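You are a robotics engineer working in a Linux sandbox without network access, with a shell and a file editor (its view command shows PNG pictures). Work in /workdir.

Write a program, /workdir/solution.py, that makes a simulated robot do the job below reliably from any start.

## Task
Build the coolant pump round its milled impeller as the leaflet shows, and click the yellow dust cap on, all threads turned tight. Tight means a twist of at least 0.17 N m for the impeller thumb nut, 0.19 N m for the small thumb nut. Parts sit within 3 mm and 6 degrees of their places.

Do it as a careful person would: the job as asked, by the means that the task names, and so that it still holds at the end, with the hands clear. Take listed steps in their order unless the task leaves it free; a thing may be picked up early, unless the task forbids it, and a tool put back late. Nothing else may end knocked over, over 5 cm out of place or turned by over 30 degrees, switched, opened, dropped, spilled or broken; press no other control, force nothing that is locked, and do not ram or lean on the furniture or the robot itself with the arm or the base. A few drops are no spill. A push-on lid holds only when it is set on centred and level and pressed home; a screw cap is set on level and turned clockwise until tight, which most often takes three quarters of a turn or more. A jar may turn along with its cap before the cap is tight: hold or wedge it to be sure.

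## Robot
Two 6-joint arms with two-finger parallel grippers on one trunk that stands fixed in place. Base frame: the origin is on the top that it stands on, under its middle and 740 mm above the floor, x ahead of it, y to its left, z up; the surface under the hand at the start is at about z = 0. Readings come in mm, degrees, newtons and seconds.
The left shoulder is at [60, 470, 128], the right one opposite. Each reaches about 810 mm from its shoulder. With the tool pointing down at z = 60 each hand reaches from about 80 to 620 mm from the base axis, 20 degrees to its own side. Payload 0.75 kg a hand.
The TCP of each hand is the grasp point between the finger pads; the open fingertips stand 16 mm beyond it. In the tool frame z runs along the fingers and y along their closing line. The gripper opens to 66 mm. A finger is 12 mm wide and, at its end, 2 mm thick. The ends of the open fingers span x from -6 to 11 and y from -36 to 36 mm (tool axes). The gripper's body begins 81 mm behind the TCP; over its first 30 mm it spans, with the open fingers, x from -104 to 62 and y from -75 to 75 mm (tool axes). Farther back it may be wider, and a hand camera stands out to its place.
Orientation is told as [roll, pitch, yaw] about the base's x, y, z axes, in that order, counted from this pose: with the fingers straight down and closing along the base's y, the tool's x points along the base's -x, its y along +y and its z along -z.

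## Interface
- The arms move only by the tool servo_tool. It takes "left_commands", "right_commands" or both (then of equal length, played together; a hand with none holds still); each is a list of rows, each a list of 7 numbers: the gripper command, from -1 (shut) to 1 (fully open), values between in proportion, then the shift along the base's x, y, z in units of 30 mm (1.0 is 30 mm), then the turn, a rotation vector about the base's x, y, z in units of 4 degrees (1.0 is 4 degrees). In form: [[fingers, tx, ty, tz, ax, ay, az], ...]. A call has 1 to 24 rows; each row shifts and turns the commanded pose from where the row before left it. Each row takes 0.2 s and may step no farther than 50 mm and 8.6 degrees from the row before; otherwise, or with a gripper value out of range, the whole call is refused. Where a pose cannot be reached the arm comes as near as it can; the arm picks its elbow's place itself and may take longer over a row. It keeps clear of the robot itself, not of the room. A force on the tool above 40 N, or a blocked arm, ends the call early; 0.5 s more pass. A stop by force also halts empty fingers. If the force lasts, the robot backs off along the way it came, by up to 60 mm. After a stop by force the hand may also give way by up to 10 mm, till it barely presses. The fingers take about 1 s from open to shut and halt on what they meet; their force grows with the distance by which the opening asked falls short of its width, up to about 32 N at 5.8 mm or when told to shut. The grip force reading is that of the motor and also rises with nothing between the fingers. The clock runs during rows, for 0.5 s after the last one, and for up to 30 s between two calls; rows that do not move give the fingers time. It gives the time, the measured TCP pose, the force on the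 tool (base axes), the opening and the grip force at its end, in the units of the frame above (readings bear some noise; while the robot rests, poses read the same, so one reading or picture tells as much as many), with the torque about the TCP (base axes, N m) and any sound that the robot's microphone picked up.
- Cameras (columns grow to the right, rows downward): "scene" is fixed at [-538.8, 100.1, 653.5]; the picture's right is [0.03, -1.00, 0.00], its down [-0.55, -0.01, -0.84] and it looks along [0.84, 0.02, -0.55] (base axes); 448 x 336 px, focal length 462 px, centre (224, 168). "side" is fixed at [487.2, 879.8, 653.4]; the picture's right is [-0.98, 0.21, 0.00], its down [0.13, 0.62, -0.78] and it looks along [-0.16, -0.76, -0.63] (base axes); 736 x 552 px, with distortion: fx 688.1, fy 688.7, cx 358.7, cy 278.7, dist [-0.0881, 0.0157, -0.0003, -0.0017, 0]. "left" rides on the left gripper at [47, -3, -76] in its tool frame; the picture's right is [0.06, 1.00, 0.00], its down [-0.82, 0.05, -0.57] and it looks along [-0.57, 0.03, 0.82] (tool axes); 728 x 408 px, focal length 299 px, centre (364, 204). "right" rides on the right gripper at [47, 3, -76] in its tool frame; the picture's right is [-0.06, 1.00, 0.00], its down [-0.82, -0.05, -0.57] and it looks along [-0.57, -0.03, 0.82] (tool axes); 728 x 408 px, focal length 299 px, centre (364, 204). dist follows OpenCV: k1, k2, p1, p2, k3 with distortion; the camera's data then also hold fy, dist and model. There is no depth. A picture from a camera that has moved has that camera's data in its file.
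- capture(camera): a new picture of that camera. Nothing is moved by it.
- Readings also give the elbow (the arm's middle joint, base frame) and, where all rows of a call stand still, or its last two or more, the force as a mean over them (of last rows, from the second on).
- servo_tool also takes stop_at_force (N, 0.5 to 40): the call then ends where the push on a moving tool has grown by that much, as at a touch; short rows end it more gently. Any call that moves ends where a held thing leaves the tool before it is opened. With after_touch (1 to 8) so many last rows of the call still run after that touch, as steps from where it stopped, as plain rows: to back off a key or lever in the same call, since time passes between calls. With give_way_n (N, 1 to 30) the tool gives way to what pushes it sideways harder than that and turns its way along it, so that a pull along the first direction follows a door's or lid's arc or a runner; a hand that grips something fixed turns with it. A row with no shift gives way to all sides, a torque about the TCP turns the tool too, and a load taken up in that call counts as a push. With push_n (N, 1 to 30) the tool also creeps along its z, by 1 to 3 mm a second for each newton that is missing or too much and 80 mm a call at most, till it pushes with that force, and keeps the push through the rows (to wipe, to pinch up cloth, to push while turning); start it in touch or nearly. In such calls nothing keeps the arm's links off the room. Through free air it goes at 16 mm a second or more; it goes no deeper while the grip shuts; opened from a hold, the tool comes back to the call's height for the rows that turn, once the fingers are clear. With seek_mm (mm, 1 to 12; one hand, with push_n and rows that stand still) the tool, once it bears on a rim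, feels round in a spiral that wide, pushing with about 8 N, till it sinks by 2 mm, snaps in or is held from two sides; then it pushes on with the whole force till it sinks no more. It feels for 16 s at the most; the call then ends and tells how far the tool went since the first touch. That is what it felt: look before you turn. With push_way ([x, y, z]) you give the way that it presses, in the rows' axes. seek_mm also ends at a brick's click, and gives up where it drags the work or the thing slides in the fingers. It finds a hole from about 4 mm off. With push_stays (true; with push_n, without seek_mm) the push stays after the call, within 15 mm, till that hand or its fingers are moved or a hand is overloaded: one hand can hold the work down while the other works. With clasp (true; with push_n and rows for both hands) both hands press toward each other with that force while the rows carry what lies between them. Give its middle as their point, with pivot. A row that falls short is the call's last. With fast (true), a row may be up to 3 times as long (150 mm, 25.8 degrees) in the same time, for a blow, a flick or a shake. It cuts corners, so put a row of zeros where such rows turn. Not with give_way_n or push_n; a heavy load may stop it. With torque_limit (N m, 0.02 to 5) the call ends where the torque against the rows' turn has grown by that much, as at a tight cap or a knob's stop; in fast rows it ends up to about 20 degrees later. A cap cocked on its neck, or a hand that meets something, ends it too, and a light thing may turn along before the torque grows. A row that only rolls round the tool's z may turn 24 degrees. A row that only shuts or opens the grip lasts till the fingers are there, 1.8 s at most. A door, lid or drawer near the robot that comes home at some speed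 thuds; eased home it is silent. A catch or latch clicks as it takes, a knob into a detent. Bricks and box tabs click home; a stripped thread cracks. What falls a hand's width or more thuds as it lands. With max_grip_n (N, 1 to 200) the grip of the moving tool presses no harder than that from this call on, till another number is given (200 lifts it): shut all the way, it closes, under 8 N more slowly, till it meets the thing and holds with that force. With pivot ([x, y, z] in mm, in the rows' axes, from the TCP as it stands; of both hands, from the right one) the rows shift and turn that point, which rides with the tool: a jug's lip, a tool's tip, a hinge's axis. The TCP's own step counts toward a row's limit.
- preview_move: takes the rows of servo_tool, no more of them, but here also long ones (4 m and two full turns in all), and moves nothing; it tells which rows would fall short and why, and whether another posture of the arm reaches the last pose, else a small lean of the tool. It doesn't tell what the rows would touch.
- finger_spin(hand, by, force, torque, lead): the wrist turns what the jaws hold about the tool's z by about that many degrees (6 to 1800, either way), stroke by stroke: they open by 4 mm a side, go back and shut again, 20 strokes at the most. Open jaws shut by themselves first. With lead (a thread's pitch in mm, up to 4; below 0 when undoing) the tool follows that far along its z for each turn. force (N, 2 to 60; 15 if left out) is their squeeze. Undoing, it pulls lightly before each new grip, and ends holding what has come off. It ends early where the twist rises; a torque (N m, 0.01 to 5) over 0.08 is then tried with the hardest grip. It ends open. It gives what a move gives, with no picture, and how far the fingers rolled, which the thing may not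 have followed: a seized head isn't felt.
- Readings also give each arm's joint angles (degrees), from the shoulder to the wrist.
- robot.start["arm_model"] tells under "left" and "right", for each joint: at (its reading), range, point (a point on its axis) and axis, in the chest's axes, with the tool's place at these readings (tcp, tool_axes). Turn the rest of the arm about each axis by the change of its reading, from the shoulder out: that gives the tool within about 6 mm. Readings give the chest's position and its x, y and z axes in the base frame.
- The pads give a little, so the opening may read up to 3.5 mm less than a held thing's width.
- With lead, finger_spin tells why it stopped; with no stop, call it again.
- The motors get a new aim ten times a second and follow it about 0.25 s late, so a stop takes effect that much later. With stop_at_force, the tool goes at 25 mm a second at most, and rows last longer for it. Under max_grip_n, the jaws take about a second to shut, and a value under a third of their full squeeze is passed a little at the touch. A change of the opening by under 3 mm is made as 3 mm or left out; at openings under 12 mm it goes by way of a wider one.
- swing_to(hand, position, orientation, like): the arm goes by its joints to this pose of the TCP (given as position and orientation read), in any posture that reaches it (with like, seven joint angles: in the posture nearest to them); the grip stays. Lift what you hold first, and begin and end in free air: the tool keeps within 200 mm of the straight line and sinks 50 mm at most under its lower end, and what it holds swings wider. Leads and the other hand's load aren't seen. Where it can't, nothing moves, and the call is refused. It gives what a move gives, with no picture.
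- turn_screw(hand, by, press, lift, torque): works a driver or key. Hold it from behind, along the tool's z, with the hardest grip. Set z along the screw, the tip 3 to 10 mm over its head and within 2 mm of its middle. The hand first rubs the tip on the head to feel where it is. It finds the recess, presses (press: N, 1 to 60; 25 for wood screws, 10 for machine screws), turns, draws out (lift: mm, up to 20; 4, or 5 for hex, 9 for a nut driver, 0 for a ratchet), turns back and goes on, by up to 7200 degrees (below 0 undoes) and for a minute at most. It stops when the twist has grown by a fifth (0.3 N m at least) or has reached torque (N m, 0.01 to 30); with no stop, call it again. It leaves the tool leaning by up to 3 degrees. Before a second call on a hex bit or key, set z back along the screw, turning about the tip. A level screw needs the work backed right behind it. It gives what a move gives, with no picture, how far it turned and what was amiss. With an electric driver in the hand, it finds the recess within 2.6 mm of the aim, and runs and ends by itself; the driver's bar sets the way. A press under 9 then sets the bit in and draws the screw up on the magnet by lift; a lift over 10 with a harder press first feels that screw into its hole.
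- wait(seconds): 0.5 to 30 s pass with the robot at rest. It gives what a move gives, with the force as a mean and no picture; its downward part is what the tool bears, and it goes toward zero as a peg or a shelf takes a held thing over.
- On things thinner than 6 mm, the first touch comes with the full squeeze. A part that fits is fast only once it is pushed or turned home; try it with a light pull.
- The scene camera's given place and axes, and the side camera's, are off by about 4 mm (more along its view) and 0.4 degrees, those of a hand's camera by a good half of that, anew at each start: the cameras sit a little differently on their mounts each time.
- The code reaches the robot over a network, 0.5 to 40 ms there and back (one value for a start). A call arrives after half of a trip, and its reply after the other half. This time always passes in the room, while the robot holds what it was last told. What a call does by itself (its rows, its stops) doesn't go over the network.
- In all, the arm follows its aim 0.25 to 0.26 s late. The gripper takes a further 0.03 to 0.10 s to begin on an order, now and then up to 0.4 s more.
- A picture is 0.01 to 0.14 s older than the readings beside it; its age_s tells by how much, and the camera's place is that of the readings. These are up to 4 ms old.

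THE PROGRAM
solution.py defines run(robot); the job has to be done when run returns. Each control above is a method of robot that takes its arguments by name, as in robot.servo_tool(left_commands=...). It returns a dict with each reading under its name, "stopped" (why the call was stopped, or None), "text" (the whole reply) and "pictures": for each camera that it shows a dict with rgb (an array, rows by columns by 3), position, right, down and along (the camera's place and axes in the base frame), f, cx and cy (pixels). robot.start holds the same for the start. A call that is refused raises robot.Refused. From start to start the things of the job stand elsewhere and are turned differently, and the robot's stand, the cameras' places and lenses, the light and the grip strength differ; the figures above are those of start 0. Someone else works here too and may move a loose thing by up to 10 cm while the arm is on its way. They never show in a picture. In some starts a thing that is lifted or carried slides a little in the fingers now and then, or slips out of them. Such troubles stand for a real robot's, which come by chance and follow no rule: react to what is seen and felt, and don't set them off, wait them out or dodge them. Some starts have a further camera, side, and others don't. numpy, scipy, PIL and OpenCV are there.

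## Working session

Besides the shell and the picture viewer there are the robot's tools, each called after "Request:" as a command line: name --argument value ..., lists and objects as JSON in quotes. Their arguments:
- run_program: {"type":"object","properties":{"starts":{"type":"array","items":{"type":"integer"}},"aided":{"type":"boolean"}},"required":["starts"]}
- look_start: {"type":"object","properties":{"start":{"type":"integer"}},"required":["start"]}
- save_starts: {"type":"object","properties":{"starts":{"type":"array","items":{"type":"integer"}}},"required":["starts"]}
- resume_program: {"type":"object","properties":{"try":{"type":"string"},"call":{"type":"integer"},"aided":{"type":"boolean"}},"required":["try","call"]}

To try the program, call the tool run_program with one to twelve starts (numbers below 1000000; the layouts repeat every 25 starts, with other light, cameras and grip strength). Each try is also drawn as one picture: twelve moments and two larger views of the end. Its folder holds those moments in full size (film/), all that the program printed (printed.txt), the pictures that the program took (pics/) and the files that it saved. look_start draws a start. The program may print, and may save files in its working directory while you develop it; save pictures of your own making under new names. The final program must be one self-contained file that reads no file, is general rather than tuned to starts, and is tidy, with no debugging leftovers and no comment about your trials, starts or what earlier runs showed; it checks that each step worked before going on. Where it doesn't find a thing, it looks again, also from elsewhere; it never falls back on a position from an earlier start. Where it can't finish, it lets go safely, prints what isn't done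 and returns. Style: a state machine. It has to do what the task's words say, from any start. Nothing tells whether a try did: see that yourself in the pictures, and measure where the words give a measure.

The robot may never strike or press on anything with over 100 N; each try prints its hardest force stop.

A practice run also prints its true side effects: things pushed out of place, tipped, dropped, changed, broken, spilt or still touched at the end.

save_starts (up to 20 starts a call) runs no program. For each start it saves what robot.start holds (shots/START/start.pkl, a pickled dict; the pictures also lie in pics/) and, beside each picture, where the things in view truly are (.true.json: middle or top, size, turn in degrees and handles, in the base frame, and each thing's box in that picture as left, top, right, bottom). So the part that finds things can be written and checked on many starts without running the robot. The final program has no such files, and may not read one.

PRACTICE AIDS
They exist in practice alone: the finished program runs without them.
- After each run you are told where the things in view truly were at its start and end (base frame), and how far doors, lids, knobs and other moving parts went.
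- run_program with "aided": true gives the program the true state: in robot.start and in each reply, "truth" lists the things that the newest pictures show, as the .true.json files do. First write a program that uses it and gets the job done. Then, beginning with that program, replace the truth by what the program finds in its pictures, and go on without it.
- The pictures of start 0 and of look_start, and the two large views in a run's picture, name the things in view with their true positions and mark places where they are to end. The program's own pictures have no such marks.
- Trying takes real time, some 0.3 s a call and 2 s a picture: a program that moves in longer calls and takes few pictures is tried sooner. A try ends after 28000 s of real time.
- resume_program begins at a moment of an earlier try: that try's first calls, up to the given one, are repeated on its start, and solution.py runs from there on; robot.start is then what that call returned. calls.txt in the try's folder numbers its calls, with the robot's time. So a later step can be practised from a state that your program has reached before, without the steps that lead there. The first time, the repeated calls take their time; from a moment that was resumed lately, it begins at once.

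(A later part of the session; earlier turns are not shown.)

Request:
run_program --starts '[43005,44001,44003,44004,44006,44010,44014,44015,44017,44020,44022,44023]' --aided true

```text
start 43005: the program ran to its end; ended at 1011 s after 839 calls; force stops 0; side effects: none; picture: runs/051_start43005/film.png
truly, at the start (base frame, mm): shaft seal middle [155.0, 83.0, 5.0], turned -108.0 degrees; bronze spacer middle [302.0, 204.0, 5.0], turned -140.0 degrees; milled impeller middle [567.0, 344.0, 16.0], turned 26.0 degrees; dowel pin middle [72.0, -86.0, 24.0], turned -150.0 degrees; dowel pin middle [29.0, -111.0, 24.0], turned -150.0 degrees; pump casing middle [447.0, 125.0, 20.0], turned -148.0 degrees; inlet cover middle [218.0, -160.0, 19.0], turned 33.0 degrees; impeller thumb nut middle [512.0, 245.0, 11.0], turned -142.0 degrees; dust cap middle [-101.0, -232.0, 7.0], turned -60.0 degrees; small thumb nut middle [130.0, -231.0, 8.0], turned -75.0 degrees; small thumb nut middle [150.0, 147.0, 8.0], turned -58.0 degrees; small thumb nut middle [155.0, -367.0, 8.0], turned 24.0 degrees; leaflet middle [587.0, -129.0, 133.0], turned -141.0 degrees
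truly, at the end (base frame, mm): shaft seal middle [276.0, 50.0, 44.0], turned -109.0 degrees; bronze spacer middle [275.0, 49.0, 53.0], turned -157.0 degrees; milled impeller middle [276.0, 49.0, 73.0], turned -17.0 degrees; dowel pin middle [326.0, 63.0, 46.0], turned -121.0 degrees; dowel pin middle [239.0, 86.0, 46.0], turned -117.0 degrees; pump casing middle [275.0, 47.0, 60.0], turned -135.0 degrees; inlet cover middle [285.0, 40.0, 99.0], turned -136.0 degrees; impeller thumb nut middle [276.0, 49.0, 99.0], turned -132.0 degrees; dust cap middle [276.0, 49.0, 115.0], turned -104.0 degrees; small thumb nut middle [313.0, 12.0, 96.0], turned -16.0 degrees; small thumb nut middle [290.0, 101.0, 96.0], turned -19.0 degrees; small thumb nut middle [225.0, 36.0, 96.0], turned 113.0 degrees; dowel holder middle [51.0, -100.0, 10.0], turned -150.0 degrees; pump pedestal middle [276.0, 49.0, 51.0], turned -135.0 degrees
[355] Tight: impeller thumb nut, 0.34 N m, 6.1 turns
[574] Tight: small thumb nut, 0.30 N m, 6.1 turns
[661] Tight: small thumb nut, 0.29 N m, 6.0 turns
[782] Tight: small thumb nut, 0.31 N m, 6.0 turns
[837] The cap has clicked on.
[839] The pump is built.
calls 839 cpu 110

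start 44001: the program ran to its end; ended at 901 s after 790 calls; force stops 0; side effects: none; picture: runs/051_start44001/film.png
truly, at the start (base frame, mm): shaft seal middle [285.0, 310.0, 5.0], turned 135.0 degrees; bronze spacer middle [364.0, 406.0, 5.0], turned -119.0 degrees; milled impeller middle [409.0, 349.0, 16.0], turned 99.0 degrees; dowel pin middle [153.0, -97.0, 24.0], turned -110.0 degrees; dowel pin middle [136.0, -144.0, 24.0], turned -110.0 degrees; pump casing middle [559.0, 285.0, 20.0], turned 41.0 degrees; inlet cover middle [77.0, 216.0, 19.0], turned -1.0 degrees; impeller thumb nut middle [355.0, 502.0, 11.0], turned -47.0 degrees; dust cap middle [26.0, -174.0, 7.0], turned -151.0 degrees; small thumb nut middle [105.0, 38.0, 8.0], turned 61.0 degrees; small thumb nut middle [357.0, 16.0, 8.0], turned -138.0 degrees; small thumb nut middle [229.0, -24.0, 8.0], turned 58.0 degrees; pump pedestal middle [276.0, 120.0, 51.0], turned -135.0 degrees; leaflet middle [497.0, -170.0, 133.0], turned -137.0 degrees
truly, at the end (base frame, mm): shaft seal middle [276.0, 120.0, 45.0], turned 105.0 degrees; bronze spacer middle [276.0, 120.0, 53.0], turned -166.0 degrees; milled impeller middle [276.0, 120.0, 73.0], turned 44.0 degrees; dowel pin middle [239.0, 157.0, 46.0], turned -90.0 degrees; dowel pin middle [326.0, 134.0, 46.0], turned -90.0 degrees; pump casing middle [275.0, 118.0, 60.0], turned -135.0 degrees; inlet cover middle [279.0, 131.0, 99.0], turned -15.0 degrees; impeller thumb nut middle [276.0, 120.0, 99.0], turned -70.0 degrees; dust cap middle [276.0, 119.0, 115.0], turned -116.0 degrees; small thumb nut middle [313.0, 83.0, 96.0], turned 145.0 degrees; small thumb nut middle [225.0, 106.0, 96.0], turned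 -66.0 degrees; small thumb nut middle [290.0, 171.0, 96.0], turned 149.0 degrees; pump pedestal middle [276.0, 120.0, 51.0], turned -135.0 degrees; dowel holder middle [145.0, -121.0, 10.0], turned -110.0 degrees; leaflet middle [497.0, -170.0, 133.0], turned -137.0 degrees
[342] Tight: impeller thumb nut, 0.27 N m, 6.0 turns
[523] Tight: small thumb nut, 0.33 N m, 6.0 turns
[636] Tight: small thumb nut, 0.27 N m, 6.0 turns
[725] Tight: small thumb nut, 0.33 N m, 6.1 turns
[788] The cap has clicked on.
[790] The pump is built.
calls 790 cpu 74

start 44003: the program ran to its end; ended at 805 s after 658 calls; force stops 0; side effects: none; picture: runs/051_start44003/film.png
truly, at the start (base frame, mm): shaft seal middle [318.0, 396.0, 5.0], turned -146.0 degrees; bronze spacer middle [399.0, 24.0, 5.0], turned 161.0 degrees; milled impeller middle [530.0, 250.0, 16.0], turned 62.0 degrees; dowel pin middle [158.0, -93.0, 24.0], turned -121.0 degrees; dowel pin middle [133.0, -136.0, 24.0], turned -121.0 degrees; pump casing middle [424.0, 174.0, 20.0], turned -139.0 degrees; inlet cover middle [221.0, -250.0, 19.0], turned 48.0 degrees; impeller thumb nut middle [387.0, 313.0, 11.0], turned 127.0 degrees; dust cap middle [-44.0, -158.0, 7.0], turned 61.0 degrees; small thumb nut middle [23.0, -218.0, 8.0], turned -119.0 degrees; small thumb nut middle [157.0, 93.0, 8.0], turned 14.0 degrees; small thumb nut middle [166.0, -343.0, 8.0], turned -122.0 degrees; pump pedestal middle [276.0, 50.0, 51.0], turned -135.0 degrees; leaflet middle [556.0, -76.0, 133.0], turned -145.0 degrees; dowel holder middle [145.0, -115.0, 10.0], turned -121.0 degrees
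truly, at the end (base frame, mm): shaft seal middle [276.0, 50.0, 45.0], turned 167.0 degrees; milled impeller middle [276.0, 50.0, 73.0], turned 43.0 degrees; dowel pin middle [326.0, 63.0, 46.0], turned -119.0 degrees; dowel pin middle [239.0, 86.0, 46.0], turned -121.0 degrees; pump casing middle [376.0, 96.0, 35.0], turned -158.0 degrees; inlet cover middle [221.0, -250.0, 19.0], turned 48.0 degrees; impeller thumb nut middle [276.0, 50.0, 99.0], turned 126.0 degrees; dust cap middle [-44.0, -158.0, 7.0], turned 61.0 degrees; small thumb nut middle [23.0, -218.0, 8.0], turned -119.0 degrees; small thumb nut middle [157.0, 93.0, 8.0], turned 14.0 degrees; small thumb nut middle [166.0, -343.0, 8.0], turned -122.0 degrees; dowel holder middle [146.0, -116.0, 10.0], turned -121.0 degrees; pump pedestal middle [276.0, 50.0, 51.0], turned -135.0 degrees
[335] Tight: impeller thumb nut, 0.28 N m, 6.0 turns
[358] Trouble: the casing has slipped out of the fingers
[654] Giving up: finding the casing has failed 6 times
[658] Not done: casing, inlet cover, small thumb nut, small thumb nut, small thumb nut, dust cap
calls 658 cpu 82

start 44004: the program ran to its end; ended at 937 s after 796 calls; force stops 0; side effects: none; picture: runs/051_start44004/film.png
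truly, at the start (base frame, mm): shaft seal middle [69.0, 53.0, 5.0], turned -55.0 degrees; bronze spacer middle [287.0, 258.0, 5.0], turned -63.0 degrees; milled impeller middle [587.0, 138.0, 16.0], turned 118.0 degrees; dowel pin middle [62.0, -79.0, 24.0], turned -140.0 degrees; dowel pin middle [24.0, -111.0, 24.0], turned -140.0 degrees; pump casing middle [447.0, 217.0, 20.0], turned -64.0 degrees; inlet cover middle [210.0, -137.0, 19.0], turned 117.0 degrees; impeller thumb nut middle [177.0, 265.0, 11.0], turned 73.0 degrees; dust cap middle [75.0, -182.0, 7.0], turned -60.0 degrees; small thumb nut middle [252.0, 189.0, 8.0], turned -114.0 degrees; small thumb nut middle [273.0, -273.0, 8.0], turned 121.0 degrees; small thumb nut middle [122.0, 2.0, 8.0], turned 66.0 degrees; pump pedestal middle [276.0, 50.0, 51.0], turned -135.0 degrees; dowel holder middle [43.0, -95.0, 10.0], turned -140.0 degrees; leaflet middle [572.0, -205.0, 133.0], turned -136.0 degrees
truly, at the end (base frame, mm): shaft seal middle [276.0, 50.0, 44.0], turned -148.0 degrees; bronze spacer middle [276.0, 50.0, 53.0], turned -79.0 degrees; milled impeller middle [276.0, 50.0, 73.0], turned 103.0 degrees; dowel pin middle [326.0, 63.0, 46.0], turned -120.0 degrees; dowel pin middle [239.0, 86.0, 46.0], turned -167.0 degrees; pump casing middle [275.0, 48.0, 60.0], turned -135.0 degrees; inlet cover middle [278.0, 62.0, 99.0], turned -15.0 degrees; impeller thumb nut middle [276.0, 50.0, 99.0], turned 119.0 degrees; dust cap middle [275.0, 50.0, 115.0], turned -75.0 degrees; small thumb nut middle [289.0, 101.0, 96.0], turned -101.0 degrees; small thumb nut middle [225.0, 36.0, 96.0], turned -105.0 degrees; small thumb nut middle [313.0, 12.0, 96.0], turned 94.0 degrees; pump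 pedestal middle [276.0, 50.0, 51.0], turned -135.0 degrees; dowel holder middle [44.0, -95.0, 10.0], turned -139.0 degrees; leaflet middle [572.0, -205.0, 133.0], turned -136.0 degrees
[362] Tight: impeller thumb nut, 0.35 N m, 6.0 turns
[562] Tight: small thumb nut, 0.31 N m, 6.0 turns
[662] Tight: small thumb nut, 0.30 N m, 6.0 turns
[750] Tight: small thumb nut, 0.30 N m, 6.0 turns
[794] The cap has clicked on.
[796] The pump is built.
calls 796 cpu 84

start 44006: the program ran to its end; ended at 1005 s after 846 calls; force stops 0; side effects: none; picture: runs/051_start44006/film.png
truly, at the start (base frame, mm): shaft seal middle [415.0, 177.0, 5.0], turned -171.0 degrees; bronze spacer middle [217.0, 213.0, 5.0], turned 95.0 degrees; milled impeller middle [537.0, 288.0, 16.0], turned -122.0 degrees; dowel pin middle [7.0, -110.0, 24.0], turned -113.0 degrees; dowel pin middle [-13.0, -156.0, 24.0], turned -113.0 degrees; pump casing middle [388.0, 387.0, 20.0], turned 165.0 degrees; inlet cover middle [204.0, -184.0, 19.0], turned -54.0 degrees; impeller thumb nut middle [107.0, 248.0, 11.0], turned -141.0 degrees; dust cap middle [-37.0, -356.0, 7.0], turned -172.0 degrees; small thumb nut middle [42.0, -279.0, 8.0], turned -110.0 degrees; small thumb nut middle [206.0, 144.0, 8.0], turned 19.0 degrees; small thumb nut middle [321.0, 168.0, 8.0], turned -108.0 degrees; pump pedestal middle [240.0, 14.0, 51.0], turned -135.0 degrees; leaflet middle [535.0, -145.0, 133.0], turned -128.0 degrees; dowel holder middle [-3.0, -133.0, 10.0], turned -113.0 degrees
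truly, at the end (base frame, mm): shaft seal middle [240.0, 12.0, 44.0], turned 159.0 degrees; milled impeller middle [240.0, 12.0, 73.0], turned -138.0 degrees; dowel pin middle [291.0, 25.0, 46.0], turned -121.0 degrees; dowel pin middle [204.0, 50.0, 46.0], turned -136.0 degrees; pump casing middle [239.0, 10.0, 60.0], turned -136.0 degrees; inlet cover middle [244.0, 23.0, 99.0], turned -16.0 degrees; impeller thumb nut middle [240.0, 12.0, 99.0], turned -79.0 degrees; dust cap middle [240.0, 12.0, 115.0], turned 22.0 degrees; small thumb nut middle [189.0, 0.0, 96.0], turned -66.0 degrees; small thumb nut middle [277.0, -26.0, 96.0], turned 45.0 degrees; small thumb nut middle [255.0, 63.0, 96.0], turned -81.0 degrees; dowel holder middle [-2.0, -134.0, 10.0], turned -112.0 degrees; pump pedestal middle [240.0, 12.0, 51.0], turned -136.0 degrees; leaflet middle [535.0, -145.0, 133.0], turned -128.0 degrees
[350] Tight: impeller thumb nut, 0.31 N m, 6.0 turns
[612] Tight: small thumb nut, 0.30 N m, 6.1 turns
[705] Tight: small thumb nut, 0.27 N m, 6.1 turns
[797] Tight: small thumb nut, 0.28 N m, 6.0 turns
[844] The cap has clicked on.
[846] The pump is built.
calls 846 cpu 79

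start 44010: the program ran to its end; ended at 944 s after 797 calls; force stops 0; side effects: none; picture: runs/051_start44010/film.png
truly, at the start (base frame, mm): shaft seal middle [191.0, 152.0, 5.0], turned -79.0 degrees; bronze spacer middle [424.0, 259.0, 5.0], turned 176.0 degrees; milled impeller middle [358.0, 332.0, 16.0], turned 137.0 degrees; dowel pin middle [154.0, -219.0, 24.0], turned -160.0 degrees; dowel pin middle [107.0, -237.0, 24.0], turned -160.0 degrees; pump casing middle [541.0, 59.0, 20.0], turned -51.0 degrees; inlet cover middle [379.0, -124.0, 19.0], turned -122.0 degrees; impeller thumb nut middle [311.0, 224.0, 11.0], turned 83.0 degrees; dust cap middle [117.0, -48.0, 7.0], turned -74.0 degrees; small thumb nut middle [392.0, 213.0, 8.0], turned -49.0 degrees; small thumb nut middle [-45.0, -219.0, 8.0], turned -45.0 degrees; small thumb nut middle [139.0, 109.0, 8.0], turned 10.0 degrees; pump pedestal middle [276.0, 50.0, 51.0], turned -135.0 degrees; dowel holder middle [130.0, -228.0, 10.0], turned -160.0 degrees; leaflet middle [599.0, -182.0, 133.0], turned -137.0 degrees
truly, at the end (base frame, mm): shaft seal middle [276.0, 49.0, 44.0], turned -77.0 degrees; bronze spacer middle [276.0, 49.0, 53.0], turned 114.0 degrees; milled impeller middle [276.0, 49.0, 73.0], turned 103.0 degrees; dowel pin middle [326.0, 63.0, 46.0], turned -150.0 degrees; dowel pin middle [239.0, 86.0, 46.0], turned -180.0 degrees; pump casing middle [276.0, 47.0, 60.0], turned -135.0 degrees; inlet cover middle [285.0, 40.0, 99.0], turned -135.0 degrees; impeller thumb nut middle [276.0, 50.0, 99.0], turned 116.0 degrees; dust cap middle [276.0, 49.0, 115.0], turned -60.0 degrees; small thumb nut middle [225.0, 36.0, 96.0], turned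 -37.0 degrees; small thumb nut middle [289.0, 101.0, 96.0], turned 60.0 degrees; small thumb nut middle [313.0, 12.0, 96.0], turned 96.0 degrees; dowel holder middle [129.0, -228.0, 10.0], turned -159.0 degrees; pump pedestal middle [276.0, 50.0, 51.0], turned -135.0 degrees; leaflet middle [599.0, -182.0, 133.0], turned -137.0 degrees
[345] Tight: impeller thumb nut, 0.32 N m, 6.0 turns
[540] Tight: small thumb nut, 0.31 N m, 6.0 turns
[661] Tight: small thumb nut, 0.28 N m, 6.1 turns
[748] Tight: small thumb nut, 0.32 N m, 6.0 turns
[795] The cap has clicked on.
[797] The pump is built.
calls 797 cpu 78

start 44014: the program ran to its end; ended at 1005 s after 870 calls; force stops 0; side effects: none; picture: runs/051_start44014/film.png
truly, at the start (base frame, mm): shaft seal middle [84.0, 21.0, 5.0], turned 111.0 degrees; bronze spacer middle [107.0, 183.0, 5.0], turned 159.0 degrees; milled impeller middle [330.0, 192.0, 16.0], turned 78.0 degrees; dowel pin middle [6.0, -196.0, 24.0], turned -100.0 degrees; dowel pin middle [-2.0, -245.0, 24.0], turned -100.0 degrees; pump casing middle [436.0, 80.0, 20.0], turned -7.0 degrees; inlet cover middle [181.0, -280.0, 19.0], turned 166.0 degrees; impeller thumb nut middle [332.0, -151.0, 11.0], turned -36.0 degrees; dust cap middle [59.0, -332.0, 7.0], turned 148.0 degrees; small thumb nut middle [236.0, 247.0, 8.0], turned 94.0 degrees; small thumb nut middle [-89.0, -153.0, 8.0], turned -49.0 degrees; small thumb nut middle [-106.0, -360.0, 8.0], turned 151.0 degrees; leaflet middle [573.0, -198.0, 133.0], turned -135.0 degrees; pump pedestal middle [205.0, -21.0, 51.0], turned -135.0 degrees; dowel holder middle [2.0, -220.0, 10.0], turned -100.0 degrees
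truly, at the end (base frame, mm): shaft seal middle [205.0, -22.0, 44.0], turned 141.0 degrees; bronze spacer middle [205.0, -22.0, 53.0], turned 154.0 degrees; milled impeller middle [205.0, -22.0, 73.0], turned 104.0 degrees; dowel pin middle [255.0, -8.0, 46.0], turned -135.0 degrees; dowel pin middle [168.0, 15.0, 46.0], turned -137.0 degrees; pump casing middle [204.0, -24.0, 60.0], turned -135.0 degrees; inlet cover middle [193.0, -25.0, 99.0], turned 105.0 degrees; impeller thumb nut middle [205.0, -21.0, 99.0], turned 43.0 degrees; dust cap middle [205.0, -22.0, 115.0], turned 131.0 degrees; small thumb nut middle [219.0, 30.0, 96.0], turned 102.0 degrees; small thumb nut middle [242.0, -59.0, 96.0], turned -63.0 degrees; small thumb nut middle [154.0, -35.0, 96.0], turned 71.0 degrees; dowel holder middle [4.0, -223.0, 10.0], turned -98.0 degrees; pump pedestal middle [205.0, -21.0, 51.0], turned -135.0 degrees; leaflet middle [573.0, -198.0, 133.0], turned -135.0 degrees
[397] Tight: impeller thumb nut, 0.27 N m, 6.0 turns
[611] Tight: small thumb nut, 0.28 N m, 6.0 turns
[719] Tight: small thumb nut, 0.32 N m, 6.2 turns
[811] Tight: small thumb nut, 0.29 N m, 6.0 turns
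[868] The cap has clicked on.
[870] The pump is built.
calls 870 cpu 83

start 44015: the program ran to its end; ended at 464 s after 423 calls; force stops 0; side effects: none; picture: runs/051_start44015/film.png
truly, at the start (base frame, mm): shaft seal middle [330.0, 329.0, 5.0], turned 24.0 degrees; bronze spacer middle [35.0, 118.0, 5.0], turned -125.0 degrees; milled impeller middle [205.0, 263.0, 16.0], turned -40.0 degrees; dowel pin middle [264.0, -233.0, 24.0], turned -95.0 degrees; dowel pin middle [260.0, -283.0, 24.0], turned -95.0 degrees; pump casing middle [462.0, 273.0, 20.0], turned -17.0 degrees; inlet cover middle [155.0, -1.0, 19.0], turned -153.0 degrees; impeller thumb nut middle [134.0, 320.0, 11.0], turned -13.0 degrees; dust cap middle [333.0, -61.0, 7.0], turned -78.0 degrees; small thumb nut middle [407.0, -50.0, 8.0], turned 107.0 degrees; small thumb nut middle [115.0, 131.0, 8.0], turned -177.0 degrees; small thumb nut middle [409.0, -317.0, 8.0], turned -90.0 degrees; pump pedestal middle [310.0, 80.0, 51.0], turned -90.0 degrees; dowel holder middle [262.0, -258.0, 10.0], turned -95.0 degrees; leaflet middle [665.0, 138.0, 133.0], turned -88.0 degrees
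truly, at the end (base frame, mm): shaft seal middle [310.0, 80.0, 45.0], turned 9.0 degrees; bronze spacer middle [310.0, 80.0, 54.0], turned -108.0 degrees; milled impeller middle [205.0, 263.0, 16.0], turned -40.0 degrees; dowel pin middle [336.0, 125.0, 46.0], turned 170.0 degrees; dowel pin middle [312.0, 228.0, 20.0], turned -159.0 degrees; pump casing middle [462.0, 273.0, 20.0], turned -17.0 degrees; inlet cover middle [155.0, -1.0, 19.0], turned -153.0 degrees; impeller thumb nut middle [134.0, 320.0, 11.0], turned -13.0 degrees; dust cap middle [333.0, -61.0, 7.0], turned -78.0 degrees; small thumb nut middle [407.0, -50.0, 8.0], turned 107.0 degrees; small thumb nut middle [115.0, 131.0, 8.0], turned -177.0 degrees; small thumb nut middle [409.0, -317.0, 8.0], turned -90.0 degrees; dowel holder middle [263.0, -257.0, 10.0], turned -95.0 degrees; pump pedestal middle [310.0, 80.0, 51.0], turned -90.0 degrees
[406] Giving up: lining up the dowel pin has failed 10 times
[423] Not done: dowel pin, dowel pin, impeller, impeller thumb nut, casing, inlet cover, small thumb nut, small thumb nut, small thumb nut, dust cap
calls 423 cpu 62

start 44017: the program ran to its end; ended at 1051 s after 896 calls; force stops 0; side effects: none; picture: runs/051_start44017/film.png
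truly, at the start (base frame, mm): shaft seal middle [182.0, 194.0, 5.0], turned -40.0 degrees; bronze spacer middle [268.0, 282.0, 5.0], turned 159.0 degrees; milled impeller middle [573.0, 370.0, 16.0], turned 24.0 degrees; dowel pin middle [164.0, -136.0, 24.0], turned -151.0 degrees; dowel pin middle [120.0, -161.0, 24.0], turned -151.0 degrees; pump casing middle [161.0, 321.0, 20.0], turned 31.0 degrees; inlet cover middle [268.0, -81.0, 19.0], turned -43.0 degrees; impeller thumb nut middle [518.0, 96.0, 11.0], turned 70.0 degrees; dust cap middle [158.0, 16.0, 7.0], turned -131.0 degrees; small thumb nut middle [58.0, -110.0, 8.0], turned -148.0 degrees; small thumb nut middle [-66.0, -62.0, 8.0], turned -110.0 degrees; small thumb nut middle [40.0, -183.0, 8.0], turned -6.0 degrees; pump pedestal middle [276.0, 120.0, 51.0], turned -135.0 degrees; leaflet middle [478.0, -179.0, 133.0], turned -141.0 degrees; dowel holder middle [142.0, -148.0, 10.0], turned -151.0 degrees
truly, at the end (base frame, mm): shaft seal middle [276.0, 120.0, 44.0], turned -72.0 degrees; bronze spacer middle [276.0, 120.0, 53.0], turned 136.0 degrees; milled impeller middle [276.0, 120.0, 73.0], turned -16.0 degrees; dowel pin middle [326.0, 134.0, 46.0], turned -134.0 degrees; dowel pin middle [239.0, 157.0, 46.0], turned -120.0 degrees; pump casing middle [275.0, 118.0, 60.0], turned -134.0 degrees; inlet cover middle [279.0, 131.0, 99.0], turned -15.0 degrees; impeller thumb nut middle [276.0, 120.0, 99.0], turned 97.0 degrees; dust cap middle [276.0, 119.0, 115.0], turned -114.0 degrees; small thumb nut middle [313.0, 83.0, 96.0], turned -95.0 degrees; small thumb nut middle [225.0, 106.0, 96.0], turned -155.0 degrees; small thumb nut middle [289.0, 171.0, 96.0], turned 105.0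 degrees; dowel holder middle [143.0, -151.0, 10.0], turned -148.0 degrees; pump pedestal middle [276.0, 120.0, 51.0], turned -135.0 degrees; leaflet middle [478.0, -179.0, 133.0], turned -141.0 degrees
[359] Tight: impeller thumb nut, 0.36 N m, 6.1 turns
[569] Tight: small thumb nut, 0.31 N m, 6.0 turns
[691] Tight: small thumb nut, 0.33 N m, 6.0 turns
[836] Tight: small thumb nut, 0.34 N m, 6.0 turns
[894] The cap has clicked on.
[896] The pump is built.
calls 896 cpu 108

start 44020: the program ran to its end; ended at 967 s after 811 calls; force stops 0; side effects: none; picture: runs/051_start44020/film.png
truly, at the start (base frame, mm): shaft seal middle [345.0, 263.0, 5.0], turned -22.0 degrees; bronze spacer middle [426.0, 332.0, 5.0], turned 124.0 degrees; milled impeller middle [505.0, 384.0, 16.0], turned -128.0 degrees; dowel pin middle [55.0, -98.0, 24.0], turned -114.0 degrees; dowel pin middle [35.0, -144.0, 24.0], turned -114.0 degrees; pump casing middle [522.0, 191.0, 20.0], turned 68.0 degrees; inlet cover middle [195.0, -28.0, 19.0], turned -53.0 degrees; impeller thumb nut middle [364.0, 8.0, 11.0], turned 16.0 degrees; dust cap middle [112.0, -242.0, 7.0], turned 147.0 degrees; small thumb nut middle [279.0, 273.0, 8.0], turned -18.0 degrees; small thumb nut middle [124.0, 179.0, 8.0], turned -115.0 degrees; small thumb nut middle [155.0, -182.0, 8.0], turned -22.0 degrees; pump pedestal middle [276.0, 120.0, 51.0], turned -135.0 degrees; leaflet middle [434.0, -174.0, 133.0], turned -146.0 degrees
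truly, at the end (base frame, mm): shaft seal middle [276.0, 120.0, 45.0], turned -44.0 degrees; bronze spacer middle [276.0, 120.0, 53.0], turned 77.0 degrees; dowel pin middle [326.0, 134.0, 46.0], turned -75.0 degrees; dowel pin middle [239.0, 157.0, 46.0], turned -94.0 degrees; pump casing middle [274.0, 118.0, 60.0], turned -136.0 degrees; inlet cover middle [279.0, 132.0, 99.0], turned -15.0 degrees; impeller thumb nut middle [276.0, 120.0, 99.0], turned 63.0 degrees; dust cap middle [276.0, 120.0, 115.0], turned -105.0 degrees; small thumb nut middle [225.0, 106.0, 96.0], turned 8.0 degrees; small thumb nut middle [289.0, 171.0, 96.0], turned 18.0 degrees; small thumb nut middle [313.0, 83.0, 96.0], turned -16.0 degrees; dowel holder middle [45.0, -120.0, 10.0], turned -113.0 degrees; pump pedestal middle [276.0, 120.0, 51.0], turned -135.0 degrees
[346] Tight: impeller thumb nut, 0.25 N m, 6.0 turns
[555] Tight: small thumb nut, 0.27 N m, 6.0 turns
[656] Tight: small thumb nut, 0.28 N m, 6.0 turns
[743] Tight: small thumb nut, 0.30 N m, 6.1 turns
[809] The cap has clicked on.
[811] The pump is built.
calls 811 cpu 99

start 44022: the program ran to its end; ended at 989 s after 860 calls; force stops 0; side effects: none; picture: runs/051_start44022/film.png
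truly, at the start (base frame, mm): shaft seal middle [527.0, 224.0, 5.0], turned 67.0 degrees; bronze spacer middle [457.0, 290.0, 5.0], turned 132.0 degrees; milled impeller middle [241.0, 311.0, 16.0], turned 175.0 degrees; dowel pin middle [92.0, -88.0, 24.0], turned -153.0 degrees; dowel pin middle [48.0, -111.0, 24.0], turned -153.0 degrees; pump casing middle [392.0, 189.0, 20.0], turned -106.0 degrees; inlet cover middle [227.0, -233.0, 19.0], turned -110.0 degrees; impeller thumb nut middle [372.0, 392.0, 11.0], turned -38.0 degrees; dust cap middle [68.0, -281.0, 7.0], turned -172.0 degrees; small thumb nut middle [233.0, 165.0, 8.0], turned -51.0 degrees; small thumb nut middle [290.0, -95.0, 8.0], turned -124.0 degrees; small thumb nut middle [-96.0, -89.0, 8.0], turned -93.0 degrees; pump pedestal middle [276.0, 50.0, 51.0], turned -135.0 degrees; leaflet middle [563.0, -190.0, 133.0], turned -136.0 degrees; dowel holder middle [70.0, -99.0, 10.0], turned -153.0 degrees
truly, at the end (base frame, mm): shaft seal middle [276.0, 50.0, 44.0], turned 26.0 degrees; bronze spacer middle [276.0, 49.0, 53.0], turned 88.0 degrees; milled impeller middle [276.0, 50.0, 73.0], turned 164.0 degrees; dowel pin middle [239.0, 86.0, 46.0], turned -173.0 degrees; pump casing middle [275.0, 47.0, 60.0], turned -135.0 degrees; inlet cover middle [265.0, 47.0, 99.0], turned 105.0 degrees; impeller thumb nut middle [276.0, 50.0, 99.0], turned -46.0 degrees; dust cap middle [277.0, 50.0, 115.0], turned -81.0 degrees; small thumb nut middle [289.0, 101.0, 96.0], turned -72.0 degrees; small thumb nut middle [225.0, 36.0, 96.0], turned -80.0 degrees; small thumb nut middle [313.0, 12.0, 96.0], turned -24.0 degrees; dowel holder middle [70.0, -101.0, 10.0], turned -151.0 degrees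; pump pedestal middle [276.0, 50.0, 51.0], turned -135.0 degrees; leaflet middle [563.0, -190.0, 133.0], turned -136.0 degrees
[399] Tight: impeller thumb nut, 0.26 N m, 6.0 turns
[626] Tight: small thumb nut, 0.32 N m, 6.0 turns
[712] Tight: small thumb nut, 0.34 N m, 6.0 turns
[809] Tight: small thumb nut, 0.29 N m, 6.0 turns
[858] The cap has clicked on.
[860] The pump is built.
calls 860 cpu 99

start 44023: the program ran to its end; ended at 1031 s after 841 calls; force stops 0; side effects: none; picture: runs/051_start44023/film.png
truly, at the start (base frame, mm): shaft seal middle [446.0, 422.0, 5.0], turned -175.0 degrees; bronze spacer middle [320.0, 403.0, 5.0], turned 109.0 degrees; milled impeller middle [158.0, 352.0, 16.0], turned -5.0 degrees; dowel pin middle [225.0, -245.0, 24.0], turned -75.0 degrees; pump casing middle [434.0, 262.0, 20.0], turned -130.0 degrees; inlet cover middle [287.0, -88.0, 19.0], turned 110.0 degrees; impeller thumb nut middle [199.0, 211.0, 11.0], turned 8.0 degrees; dust cap middle [459.0, -45.0, 7.0], turned 6.0 degrees; small thumb nut middle [187.0, -15.0, 8.0], turned -100.0 degrees; small thumb nut middle [291.0, 212.0, 8.0], turned 172.0 degrees; small thumb nut middle [383.0, -246.0, 8.0], turned 2.0 degrees; pump pedestal middle [310.0, 80.0, 51.0], turned -90.0 degrees; dowel holder middle [232.0, -269.0, 10.0], turned -75.0 degrees; leaflet middle [690.0, 71.0, 133.0], turned -90.0 degrees
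truly, at the end (base frame, mm): shaft seal middle [310.0, 80.0, 44.0], turned 153.0 degrees; bronze spacer middle [310.0, 80.0, 53.0], turned 63.0 degrees; milled impeller middle [310.0, 80.0, 73.0], turned -32.0 degrees; dowel pin middle [336.0, 125.0, 46.0], turned 178.0 degrees; dowel pin middle [258.0, 80.0, 46.0], turned -60.0 degrees; pump casing middle [310.0, 78.0, 60.0], turned -90.0 degrees; inlet cover middle [304.0, 69.0, 99.0], turned 150.0 degrees; impeller thumb nut middle [310.0, 80.0, 99.0], turned 56.0 degrees; dust cap middle [310.0, 80.0, 115.0], turned 20.0 degrees; small thumb nut middle [363.0, 80.0, 96.0], turned -42.0 degrees; small thumb nut middle [283.0, 126.0, 96.0], turned -166.0 degrees; small thumb nut middle [283.0, 34.0, 96.0], turned 150.0 degrees; dowel holder middle [232.0, -270.0, 10.0], turned -74.0 degrees; pump pedestal middle [310.0, 80.0, 51.0], turned -90.0 degrees
[396] Tight: impeller thumb nut, 0.29 N m, 6.0 turns
[575] Tight: small thumb nut, 0.31 N m, 6.1 turns
[661] Tight: small thumb nut, 0.33 N m, 6.1 turns
[786] Tight: small thumb nut, 0.27 N m, 6.0 turns
[839] The cap has clicked on.
[841] The pump is built.
calls 841 cpu 116
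```

```bash
cd /workdir && grep -n "== next_step" runs/051_start44015/log.txt; awk -F'[][]' '$2>=120 && $2<=260' runs/051_start44015/log.txt | grep -v '^[3] ' | cut -c1-200 | head -150
```

```text
85:0 [83] == next_step bronze spacer t=0
129:0 [128] == next_step dowel pin t=0
2 [120]   lower 6.00 [-0.1 -0.5 12.6] [3.3, -3.3, 5.9]
2 [121]   lower 6.00 [-0.3 -0.3  8.7] [3.6, -3.9, 7.3]
2 [122]   lower 5.70 [-0.6 -0.3  1.6] [2.2, -3.0, 6.1]
2 [123]   lower 3.00 [-0.4 -0.3  0.6] [2.4, -5.3, 8.9]
1 [124]   lower 3.00 [-0.3 -0.3  0.5] [1.7, -2.3, 15.2]
0 [124] == release bronze spacer t=120
0 [127] == check bronze spacer t=126
1 [128]   pedestal True share 0.84 n 92 [-0.1 -0.1  0.8 -0.1  0.1  0. ]
0 [128]  CHECK bronze spacer share 0.82 n 31 [-0.1  0.2  0.1 -0.3  0.1  0. ] seat 0.82 others 0.78
0 [128]    truth bronze spacer [ 0.  0. 54.] [49.0, 58.0] tilt 0 ped [310.0, 80.0] -90.00
0 [128] == next_step dowel pin t=0
0 [128] == find dowel pin t=0
0 [128] == approach dowel pin t=0
0 [128]  plan right lean -30 direct True [  34.7   13.2  115.    23.6   71.8 -135.1] [ 262.  -234.     5.2]
2 [134]   pin share 0.77 n 22 scale 1.53
2 [134]   pin share 0.82 n 22 scale 1.53
1 [134]   sees dust-cap 333,-62 0.91/1.5, dowel-holder 262,-259 0.73/1.5, dowel-pin 264,-234,3 0.77/1.5, dowel-pin 259,-284,3 0.82/1.5
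1 [134]  plan right lean -30 direct True [  34.7   13.5  114.9   23.3   71.5 -135.5] [ 263.7 -234.4    3.1]
0 [135] == pick dowel pin t=0
1 [139]   spot share 0.72 [-0.3 -1.1  0.  -0.4  0.2 -0. ]
1 [143]   at grasp [-0.2 -0.4  0.6 -0.4  0.5  0.4]
1 [145]   load share 0.76 [-0.2 -0.   0.2  0.1 -0.2  0. ] w 6.70
1 [148]   load share 0.73 [ 0.3 -0.2  0.1 -0.3 -0.2 -0. ] w 6.70
0 [148] == carry_on dowel pin t=0
0 [148] == align dowel pin t=0
1 [148]   overview [  5.3  53.4  21.7  93.2  79.4 122.  120. ]
1 [152]   load share 0.70 [ 0.   0.2 -0.  -0.4 -0.   0. ] w 6.70
1 [152]   pedestal True share 0.77 n 54 [ 0.9  0.5 -0.3 -0.1 -0.1 -0.1]
2 [157]   off 14 [-1.2  0.3  1. ] [-0.4  0.2 -0. ]
1 [159]   pedestal True share 0.71 n 62 [ 0.   0.2  0.9  0.1 -0.1 -0.1]
2 [159]   off 9 [1.9 0.7 6.8] [0.4 0.  0.1]
1 [161]   load share 0.88 [-0.  -0.   0.1 -0.1  0.   0. ] w 6.70
2 [161]   pedestal True share 0.70 n 59 [ 0.1  0.1  0.4  0.1  0.  -0. ]
2 [161]   off 5 [-1.5  0.7 -5.4] [0.1 0.1 0.2]
2 [163]   pedestal True share 0.67 n 59 [ 0.2 -0.1  0.2  0.1 -0.  -0. ]
1 [163]   off 2 [-1.4 -0.3 -2.2] [0.1 0.1 0.1]
0 [163] == back_off dowel pin t=0
0 [164] == align dowel pin t=161
1 [164]   overview [  5.3  53.4  22.4  93.2  78.4 122.5 119. ]
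1 [167]   load share 0.74 [ 0.   0.1  0.1 -0.2  0.1  0. ] w 6.70
1 [167]   pedestal True share 0.79 n 54 [ 0.3  0.1  0.1 -0.1  0.   0.2]
2 [172]   off 14 [-1.2  0.1  2.5] [-0.1  0.2 -0. ]
1 [174]   pedestal True share 0.73 n 62 [-0.6  0.3  0.1  0.   0.1 -0. ]
2 [174]   off 9 [ 0.6 -0.1  8.8] [ 0.4  0.  -0. ]
1 [176]   load share 0.76 [-0.1  0.1  0.2 -0.2  0.3 -0. ] w 6.70
2 [176]   pedestal True share 0.69 n 69 [ 0.4 -0.1 -0.5  0.  -0.1 -0.1]
2 [176]   off 5 [ 2.4 -0.2  5.4] [ 1.2 -0.6 -0.1]
2 [178]   pedestal True share 0.69 n 56 [ 0.1  0.   0.1  0.  -0.  -0. ]
1 [178]   off 2 [ 0.1 -0.3 -4.2] [ 1.  -0.4 -0.1]
0 [178] == insert dowel pin t=0
2 [179]   lower 3 [ 0.5 -0.1 11. ] [7.5, 19.6, 1.7]
2 [180]   lower 3 [ 0.7 -0.1  8.9] [7.1, 17.0, 1.7]
2 [181]   lower 5.87 [ 0.7 -0.1  5.6] [6.8, 16.1, 2.0]
2 [182]   lower 3.00 [0.6 0.2 3.7] [6.2, 16.4, 2.1]
2 [183]   lower 3.00 [0.5 0.1 2.1] [5.4, 13.5, 2.5]
2 [184]   lower 3.00 [ 0.6 -0.1  0.5] [5.1, 13.2, 2.8]
2 [185]   lower 3.00 [ 1.  -0.1 -0.7] [6.8, 16.8, 7.0]
2 [186]   lower 3.00 [ 1.3 -0.1 -0.7] [6.4, 15.5, 7.5]
2 [187]   lower 3.00 [ 2.  -0.2 -0.9] [4.6, 14.6, 9.2]
2 [188]   lower 3.00 [ 2.1 -0.2 -0.9] [1.7, 3.4, 8.5]
1 [189]   lower 3.00 [ 2.5 -0.2 -0.9] [4.6, 10.7, 11.4]
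0 [189] == release dowel pin t=183
0 [193] == check dowel pin t=188
0 [194]   pedestal hidden
0 [194]   pedestal False share 0.79 n 13 [ 0.1 -0.5  2.5  0.1  0.1 -0.1]
1 [197]   pedestal True share 0.71 n 186 [ 0.4  0.4 -1.9 -0.1 -0.1  0.2]
0 [197]  CHECK dowel pin share 0.44 n 18 [ 0.1 -0.3  0.7  0.5  0.2 -0. ] seat 0.44 others 0.29
1 [200]   pedestal True share 0.80 n 126 [-0.2  0.3 -0.3 -0.1  0.1  0.2]
0 [200]  CHECK dowel pin share 0.00 n 0 [0. 0. 0. 0. 0. 0.] seat 0.00 others 0.00
1 [204]   pedestal True share 0.73 n 113 [-0.5 -0.1  1.6  0.2  0.4 -0.3]
0 [204]  CHECK dowel pin share 0.00 n 0 [0. 0. 0. 0. 0. 0.] seat 0.00 others 0.00
0 [204] == find dowel pin t=0
0 [204] == approach dowel pin t=0
0 [204]  plan right lean -30 direct True [  24.9    5.7  126.3   26.1   66.5 -133.6] [ 259.5 -284.3    3.1]
2 [208]   pin share 0.67 n 22 scale 1.36
2 [208]   pin share 0.12 n 22 scale 1.36
1 [208]   sees dowel-holder 262,-259 0.73/1.4, dowel-pin 260,-284,4 0.67/1.4
1 [208]  plan right lean -30 direct True [  24.9    5.4  126.6   26.3   66.2 -133. ] [ 259.7 -283.7    3.8]
0 [209] == pick dowel pin t=0
1 [213]   spot share 0.61 [ 0.4 -0.7 -0.1 -0.1  0.3 -0. ]
1 [217]   at grasp [ 0.3 -0.2 -0.8  0.1 -0.1  0.4]
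1 [219]   load share 0.80 [ 0.2 -0.   0.2 -0.1  0.1 -0. ] w 6.70
1 [222]   load share 0.72 [ 0.5  1.2 -0.1  1.5 -0.5 -0.2] w 6.70
0 [222] == carry_on dowel pin t=0
0 [222] == align dowel pin t=0
1 [222]   overview [  6.3  54.4  23.4  94.2  79.4 122.5 121.5]
1 [225]   load share 0.80 [-0.  -0.2 -0.   0.2 -0.3  0. ] w 6.70
1 [225]   pedestal True share 0.66 n 61 [-0.2 -1.  -0.6 -0.1  0.   0.1]
2 [230]   off 14 [ 1.4 -0.2 11.3] [ 1.6 -0.7 -0. ]
1 [232]   pedestal True share 0.62 n 55 [-0.1 -0.   0.1  0.   0.1 -0. ]
2 [232]   off 9 [ 2.9 -0.2 16.2] [ 3.2 -1.5  0.1]
1 [234]   load share 0.79 [-0.6 -1.2  0.4 -1.7  0.7 -1.7] w 6.70
2 [234]   pedestal True share 0.62 n 56 [-0.2 -0.   0.   0.   0.1 -0. ]
2 [234]   off 5 [ 3.3 -0.2 20. ] [ 3.5 -1.5 -1.6]
2 [236]   pedestal True share 0.61 n 56 [-0.2 -0.2 -0.2 -0.1 -0.  -0. ]
1 [236]   off 2 [ 5.3 -1.  15.2] [ 5.  -2.3 -1.8]
0 [236] == back_off dowel pin t=0
0 [238] == align dowel pin t=238
1 [238]   overview [  5.3  51.4  17.7  88.7  73.4 117.8 113. ]
0 [241]   load share 0.21 [-0.  0.  0. -0.  0.  0.] w 6.70
0 [241] == set_down dowel pin t=0
0 [244]   load share 0.21 [ 0.1 -0.2 -0.2  0.3 -0.  -0. ] w 6.70
2 [246]   lower 6.00 [ 0.   0.  15.1] [-0.6, 1.5, 4.6]
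2 [247]   lower 6.00 [0.  0.  8.8] [-0.6, 1.9, 5.3]
2 [248]   lower 5.80 [0. 0. 3.] [0.3, 2.2, 4.5]
2 [249]   lower 3.00 [0.  0.  0.2] [-0.7, 2.2, 4.8]
2 [250]   lower 3.00 [ 0.   0.  -2.5] [0.3, 1.8, 5.1]
2 [251]   lower 3.00 [ 0.   0.  -5.6] [0.0, 2.4, 5.7]
0 [251]   set down at [242.5 -60.1  -5.6] tilt 0.12 lean 30.19 [ 72.7  13.3 117.7 -32.9  24.2  54.3] 5.70
0 [254] == approach dowel pin t=258
0 [254]  plan left lean -8 direct True [-71.4  41.9  61.6   1.3  69.1   1.9] [242.5 -60.1   0. ]
2 [260]   pin share 0.14 n 22 scale 0.86
2 [260]   pin share 0.11 n 22 scale 0.86
1 [260]   sees dowel-holder 261,-259 0.85/0.9, dowel-pin 241,-65,0 0.85/1.4, dowel-pin 259,-284,4 0.30/0.9, dowel-pin 264,-234,4 0.30/0.9
1 [260]  plan left lean -8 direct True [-71.8  42.9  59.9   1.4  69.8   1.5] [240.5 -65.   -0.3]
```

```bash
cd /workdir && awk -F'[][]' '$2>=338 && $2<=400' runs/051_start44003/log.txt | grep -v '^[3] ' | cut -c1-220 | head -50; ls runs/051_start44003/pics | sed -n 1,400p | awk -F_ '$1>=350 && $1<=380' | tr '\n' ' '
```

```text
0 [338] == check impeller thumb nut t=367
1 [339]   pedestal True share 0.76 n 110 [-0.5  0.4 -0.1 -0.   0.  -0.2]
0 [339]  CHECK impeller thumb nut share 0.69 n 39 [ 0.1 -0.  -0.4  0.1  0.3 -0. ] seat 0.69 others 0.62
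0 [339]    truth impeller thumb nut [ 0.  0. 99.] [89.0, 110.0] tilt 0 ped [276.0, 50.0] -135.00
0 [339] == next_step casing t=0
0 [339] == find casing t=0
0 [339] == approach casing t=0
0 [339]  plan left lean 0 direct True [-43.9  29.6  84.    1.1  66.7   9.5] [427.  169.   -5.7]
1 [342]   sees casing-casing 426,175 0.80/1.4
1 [342]  plan left lean 0 direct True [-43.4  28.3  85.2   1.1  66.8  10. ] [426.4 175.5  -1.2]
0 [343] == pick casing t=0
1 [347]   spot share 0.86 [-0.   0.1  0.2  0.1  0.1  0. ]
1 [351]   at grasp [ 0.2 -0.1  0.2  0.   0.3 -0.3]
1 [353]   load share 0.85 [ 0.1 -0.3 -0.2 -0.   0.1 -0.1] w 8.20
1 [356]   load share 0.83 [-0.   0.1 -0.1  0.2  0.1  0. ] w 8.20
0 [356] == carry_on casing t=0
0 [356] == align casing t=0
1 [356]   overview [47.2 44.4 72.5 83.8 31.5 35.2 40.7 38.2]
0 [358]   stopped: stopped in row 5 (left hand): the held thing left the tool; the commanded pose is now the measured one
-1 [358] Trouble: the casing has slipped out of the fingers
0 [358] == recover casing t=384
0 [361] == carry_on casing t=387
0 [361] == find casing t=387
0 [361] == search casing t=387
2 [365]   pin share 0.23 n 22 scale 0.29
2 [365]   pin share 0.17 n 22 scale 0.29
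1 [365]   sees dowel-holder 151,-120 0.82/0.3, inlet-cover 236,-263 0.70/0.3, small-nut 161,88 0.85/0.3, casing-casing 389,85 0.39/0.3
2 [365]   pin share 0.25 n 22 scale 0.51
2 [365]   pin share 0.20 n 22 scale 0.51
1 [365]   sees dowel-holder 142,-121 0.81/0.5, inlet-cover 228,-264 0.75/0.5, dust-cap -46,-164 0.86/0.6, small-nut 20,-223 0.84/0.6, small-nut 152,86 0.83/0.5, small-nut 161,-347 0.82/0.5
0 [365] == find casing t=0
0 [365] == approach casing t=0
0 [365]  plan left lean 0 direct True [-46.1  36.7  70.4   1.1  73.3  10.8] [388.9  85.   -0.2]
1 [369]   sees 
0 [369] == find casing t=0
0 [369] == search casing t=0
2 [373]   pin share 0.23 n 22 scale 0.29
2 [373]   pin share 0.18 n 22 scale 0.29
1 [373]   sees dowel-holder 151,-120 0.83/0.3, inlet-cover 236,-263 0.70/0.3, small-nut 161,88 0.86/0.3
2 [373]   pin share 0.24 n 22 scale 0.51
2 [373]   pin share 0.22 n 22 scale 0.51
1 [373]   sees inlet-cover 228,-264 0.75/0.5, dowel-holder 142,-121 0.78/0.5, dust-cap -46,-164 0.87/0.6, small-nut 20,-223 0.84/0.6, small-nut 152,86 0.84/0.5, small-nut 161,-347 0.83/0.5
1 [377]   sees 
2 [380]   pin share 0.18 n 22 scale 0.68
2 [380]   pin share 0.18 n 22 scale 0.68
1 [380]   sees inlet-cover 230,-260 0.81/0.6, dowel-holder 146,-116 0.77/0.7, small-nut 158,93 0.81/0.9, small-nut 166,-345 0.77/0.5, small-nut 23,-220 0.75/0.7
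1 [383]   sees 
2 [389]   pin share 0.45 n 22 scale 1.04
2 [389]   pin share 0.39 n 22 scale 1.04
1 [389]   sees dowel-holder 146,-114 0.88/1.0, dust-cap -44,-157 0.86/1.1, small-nut 158,95 0.82/0.7
379_left.json 379_left.png 
```

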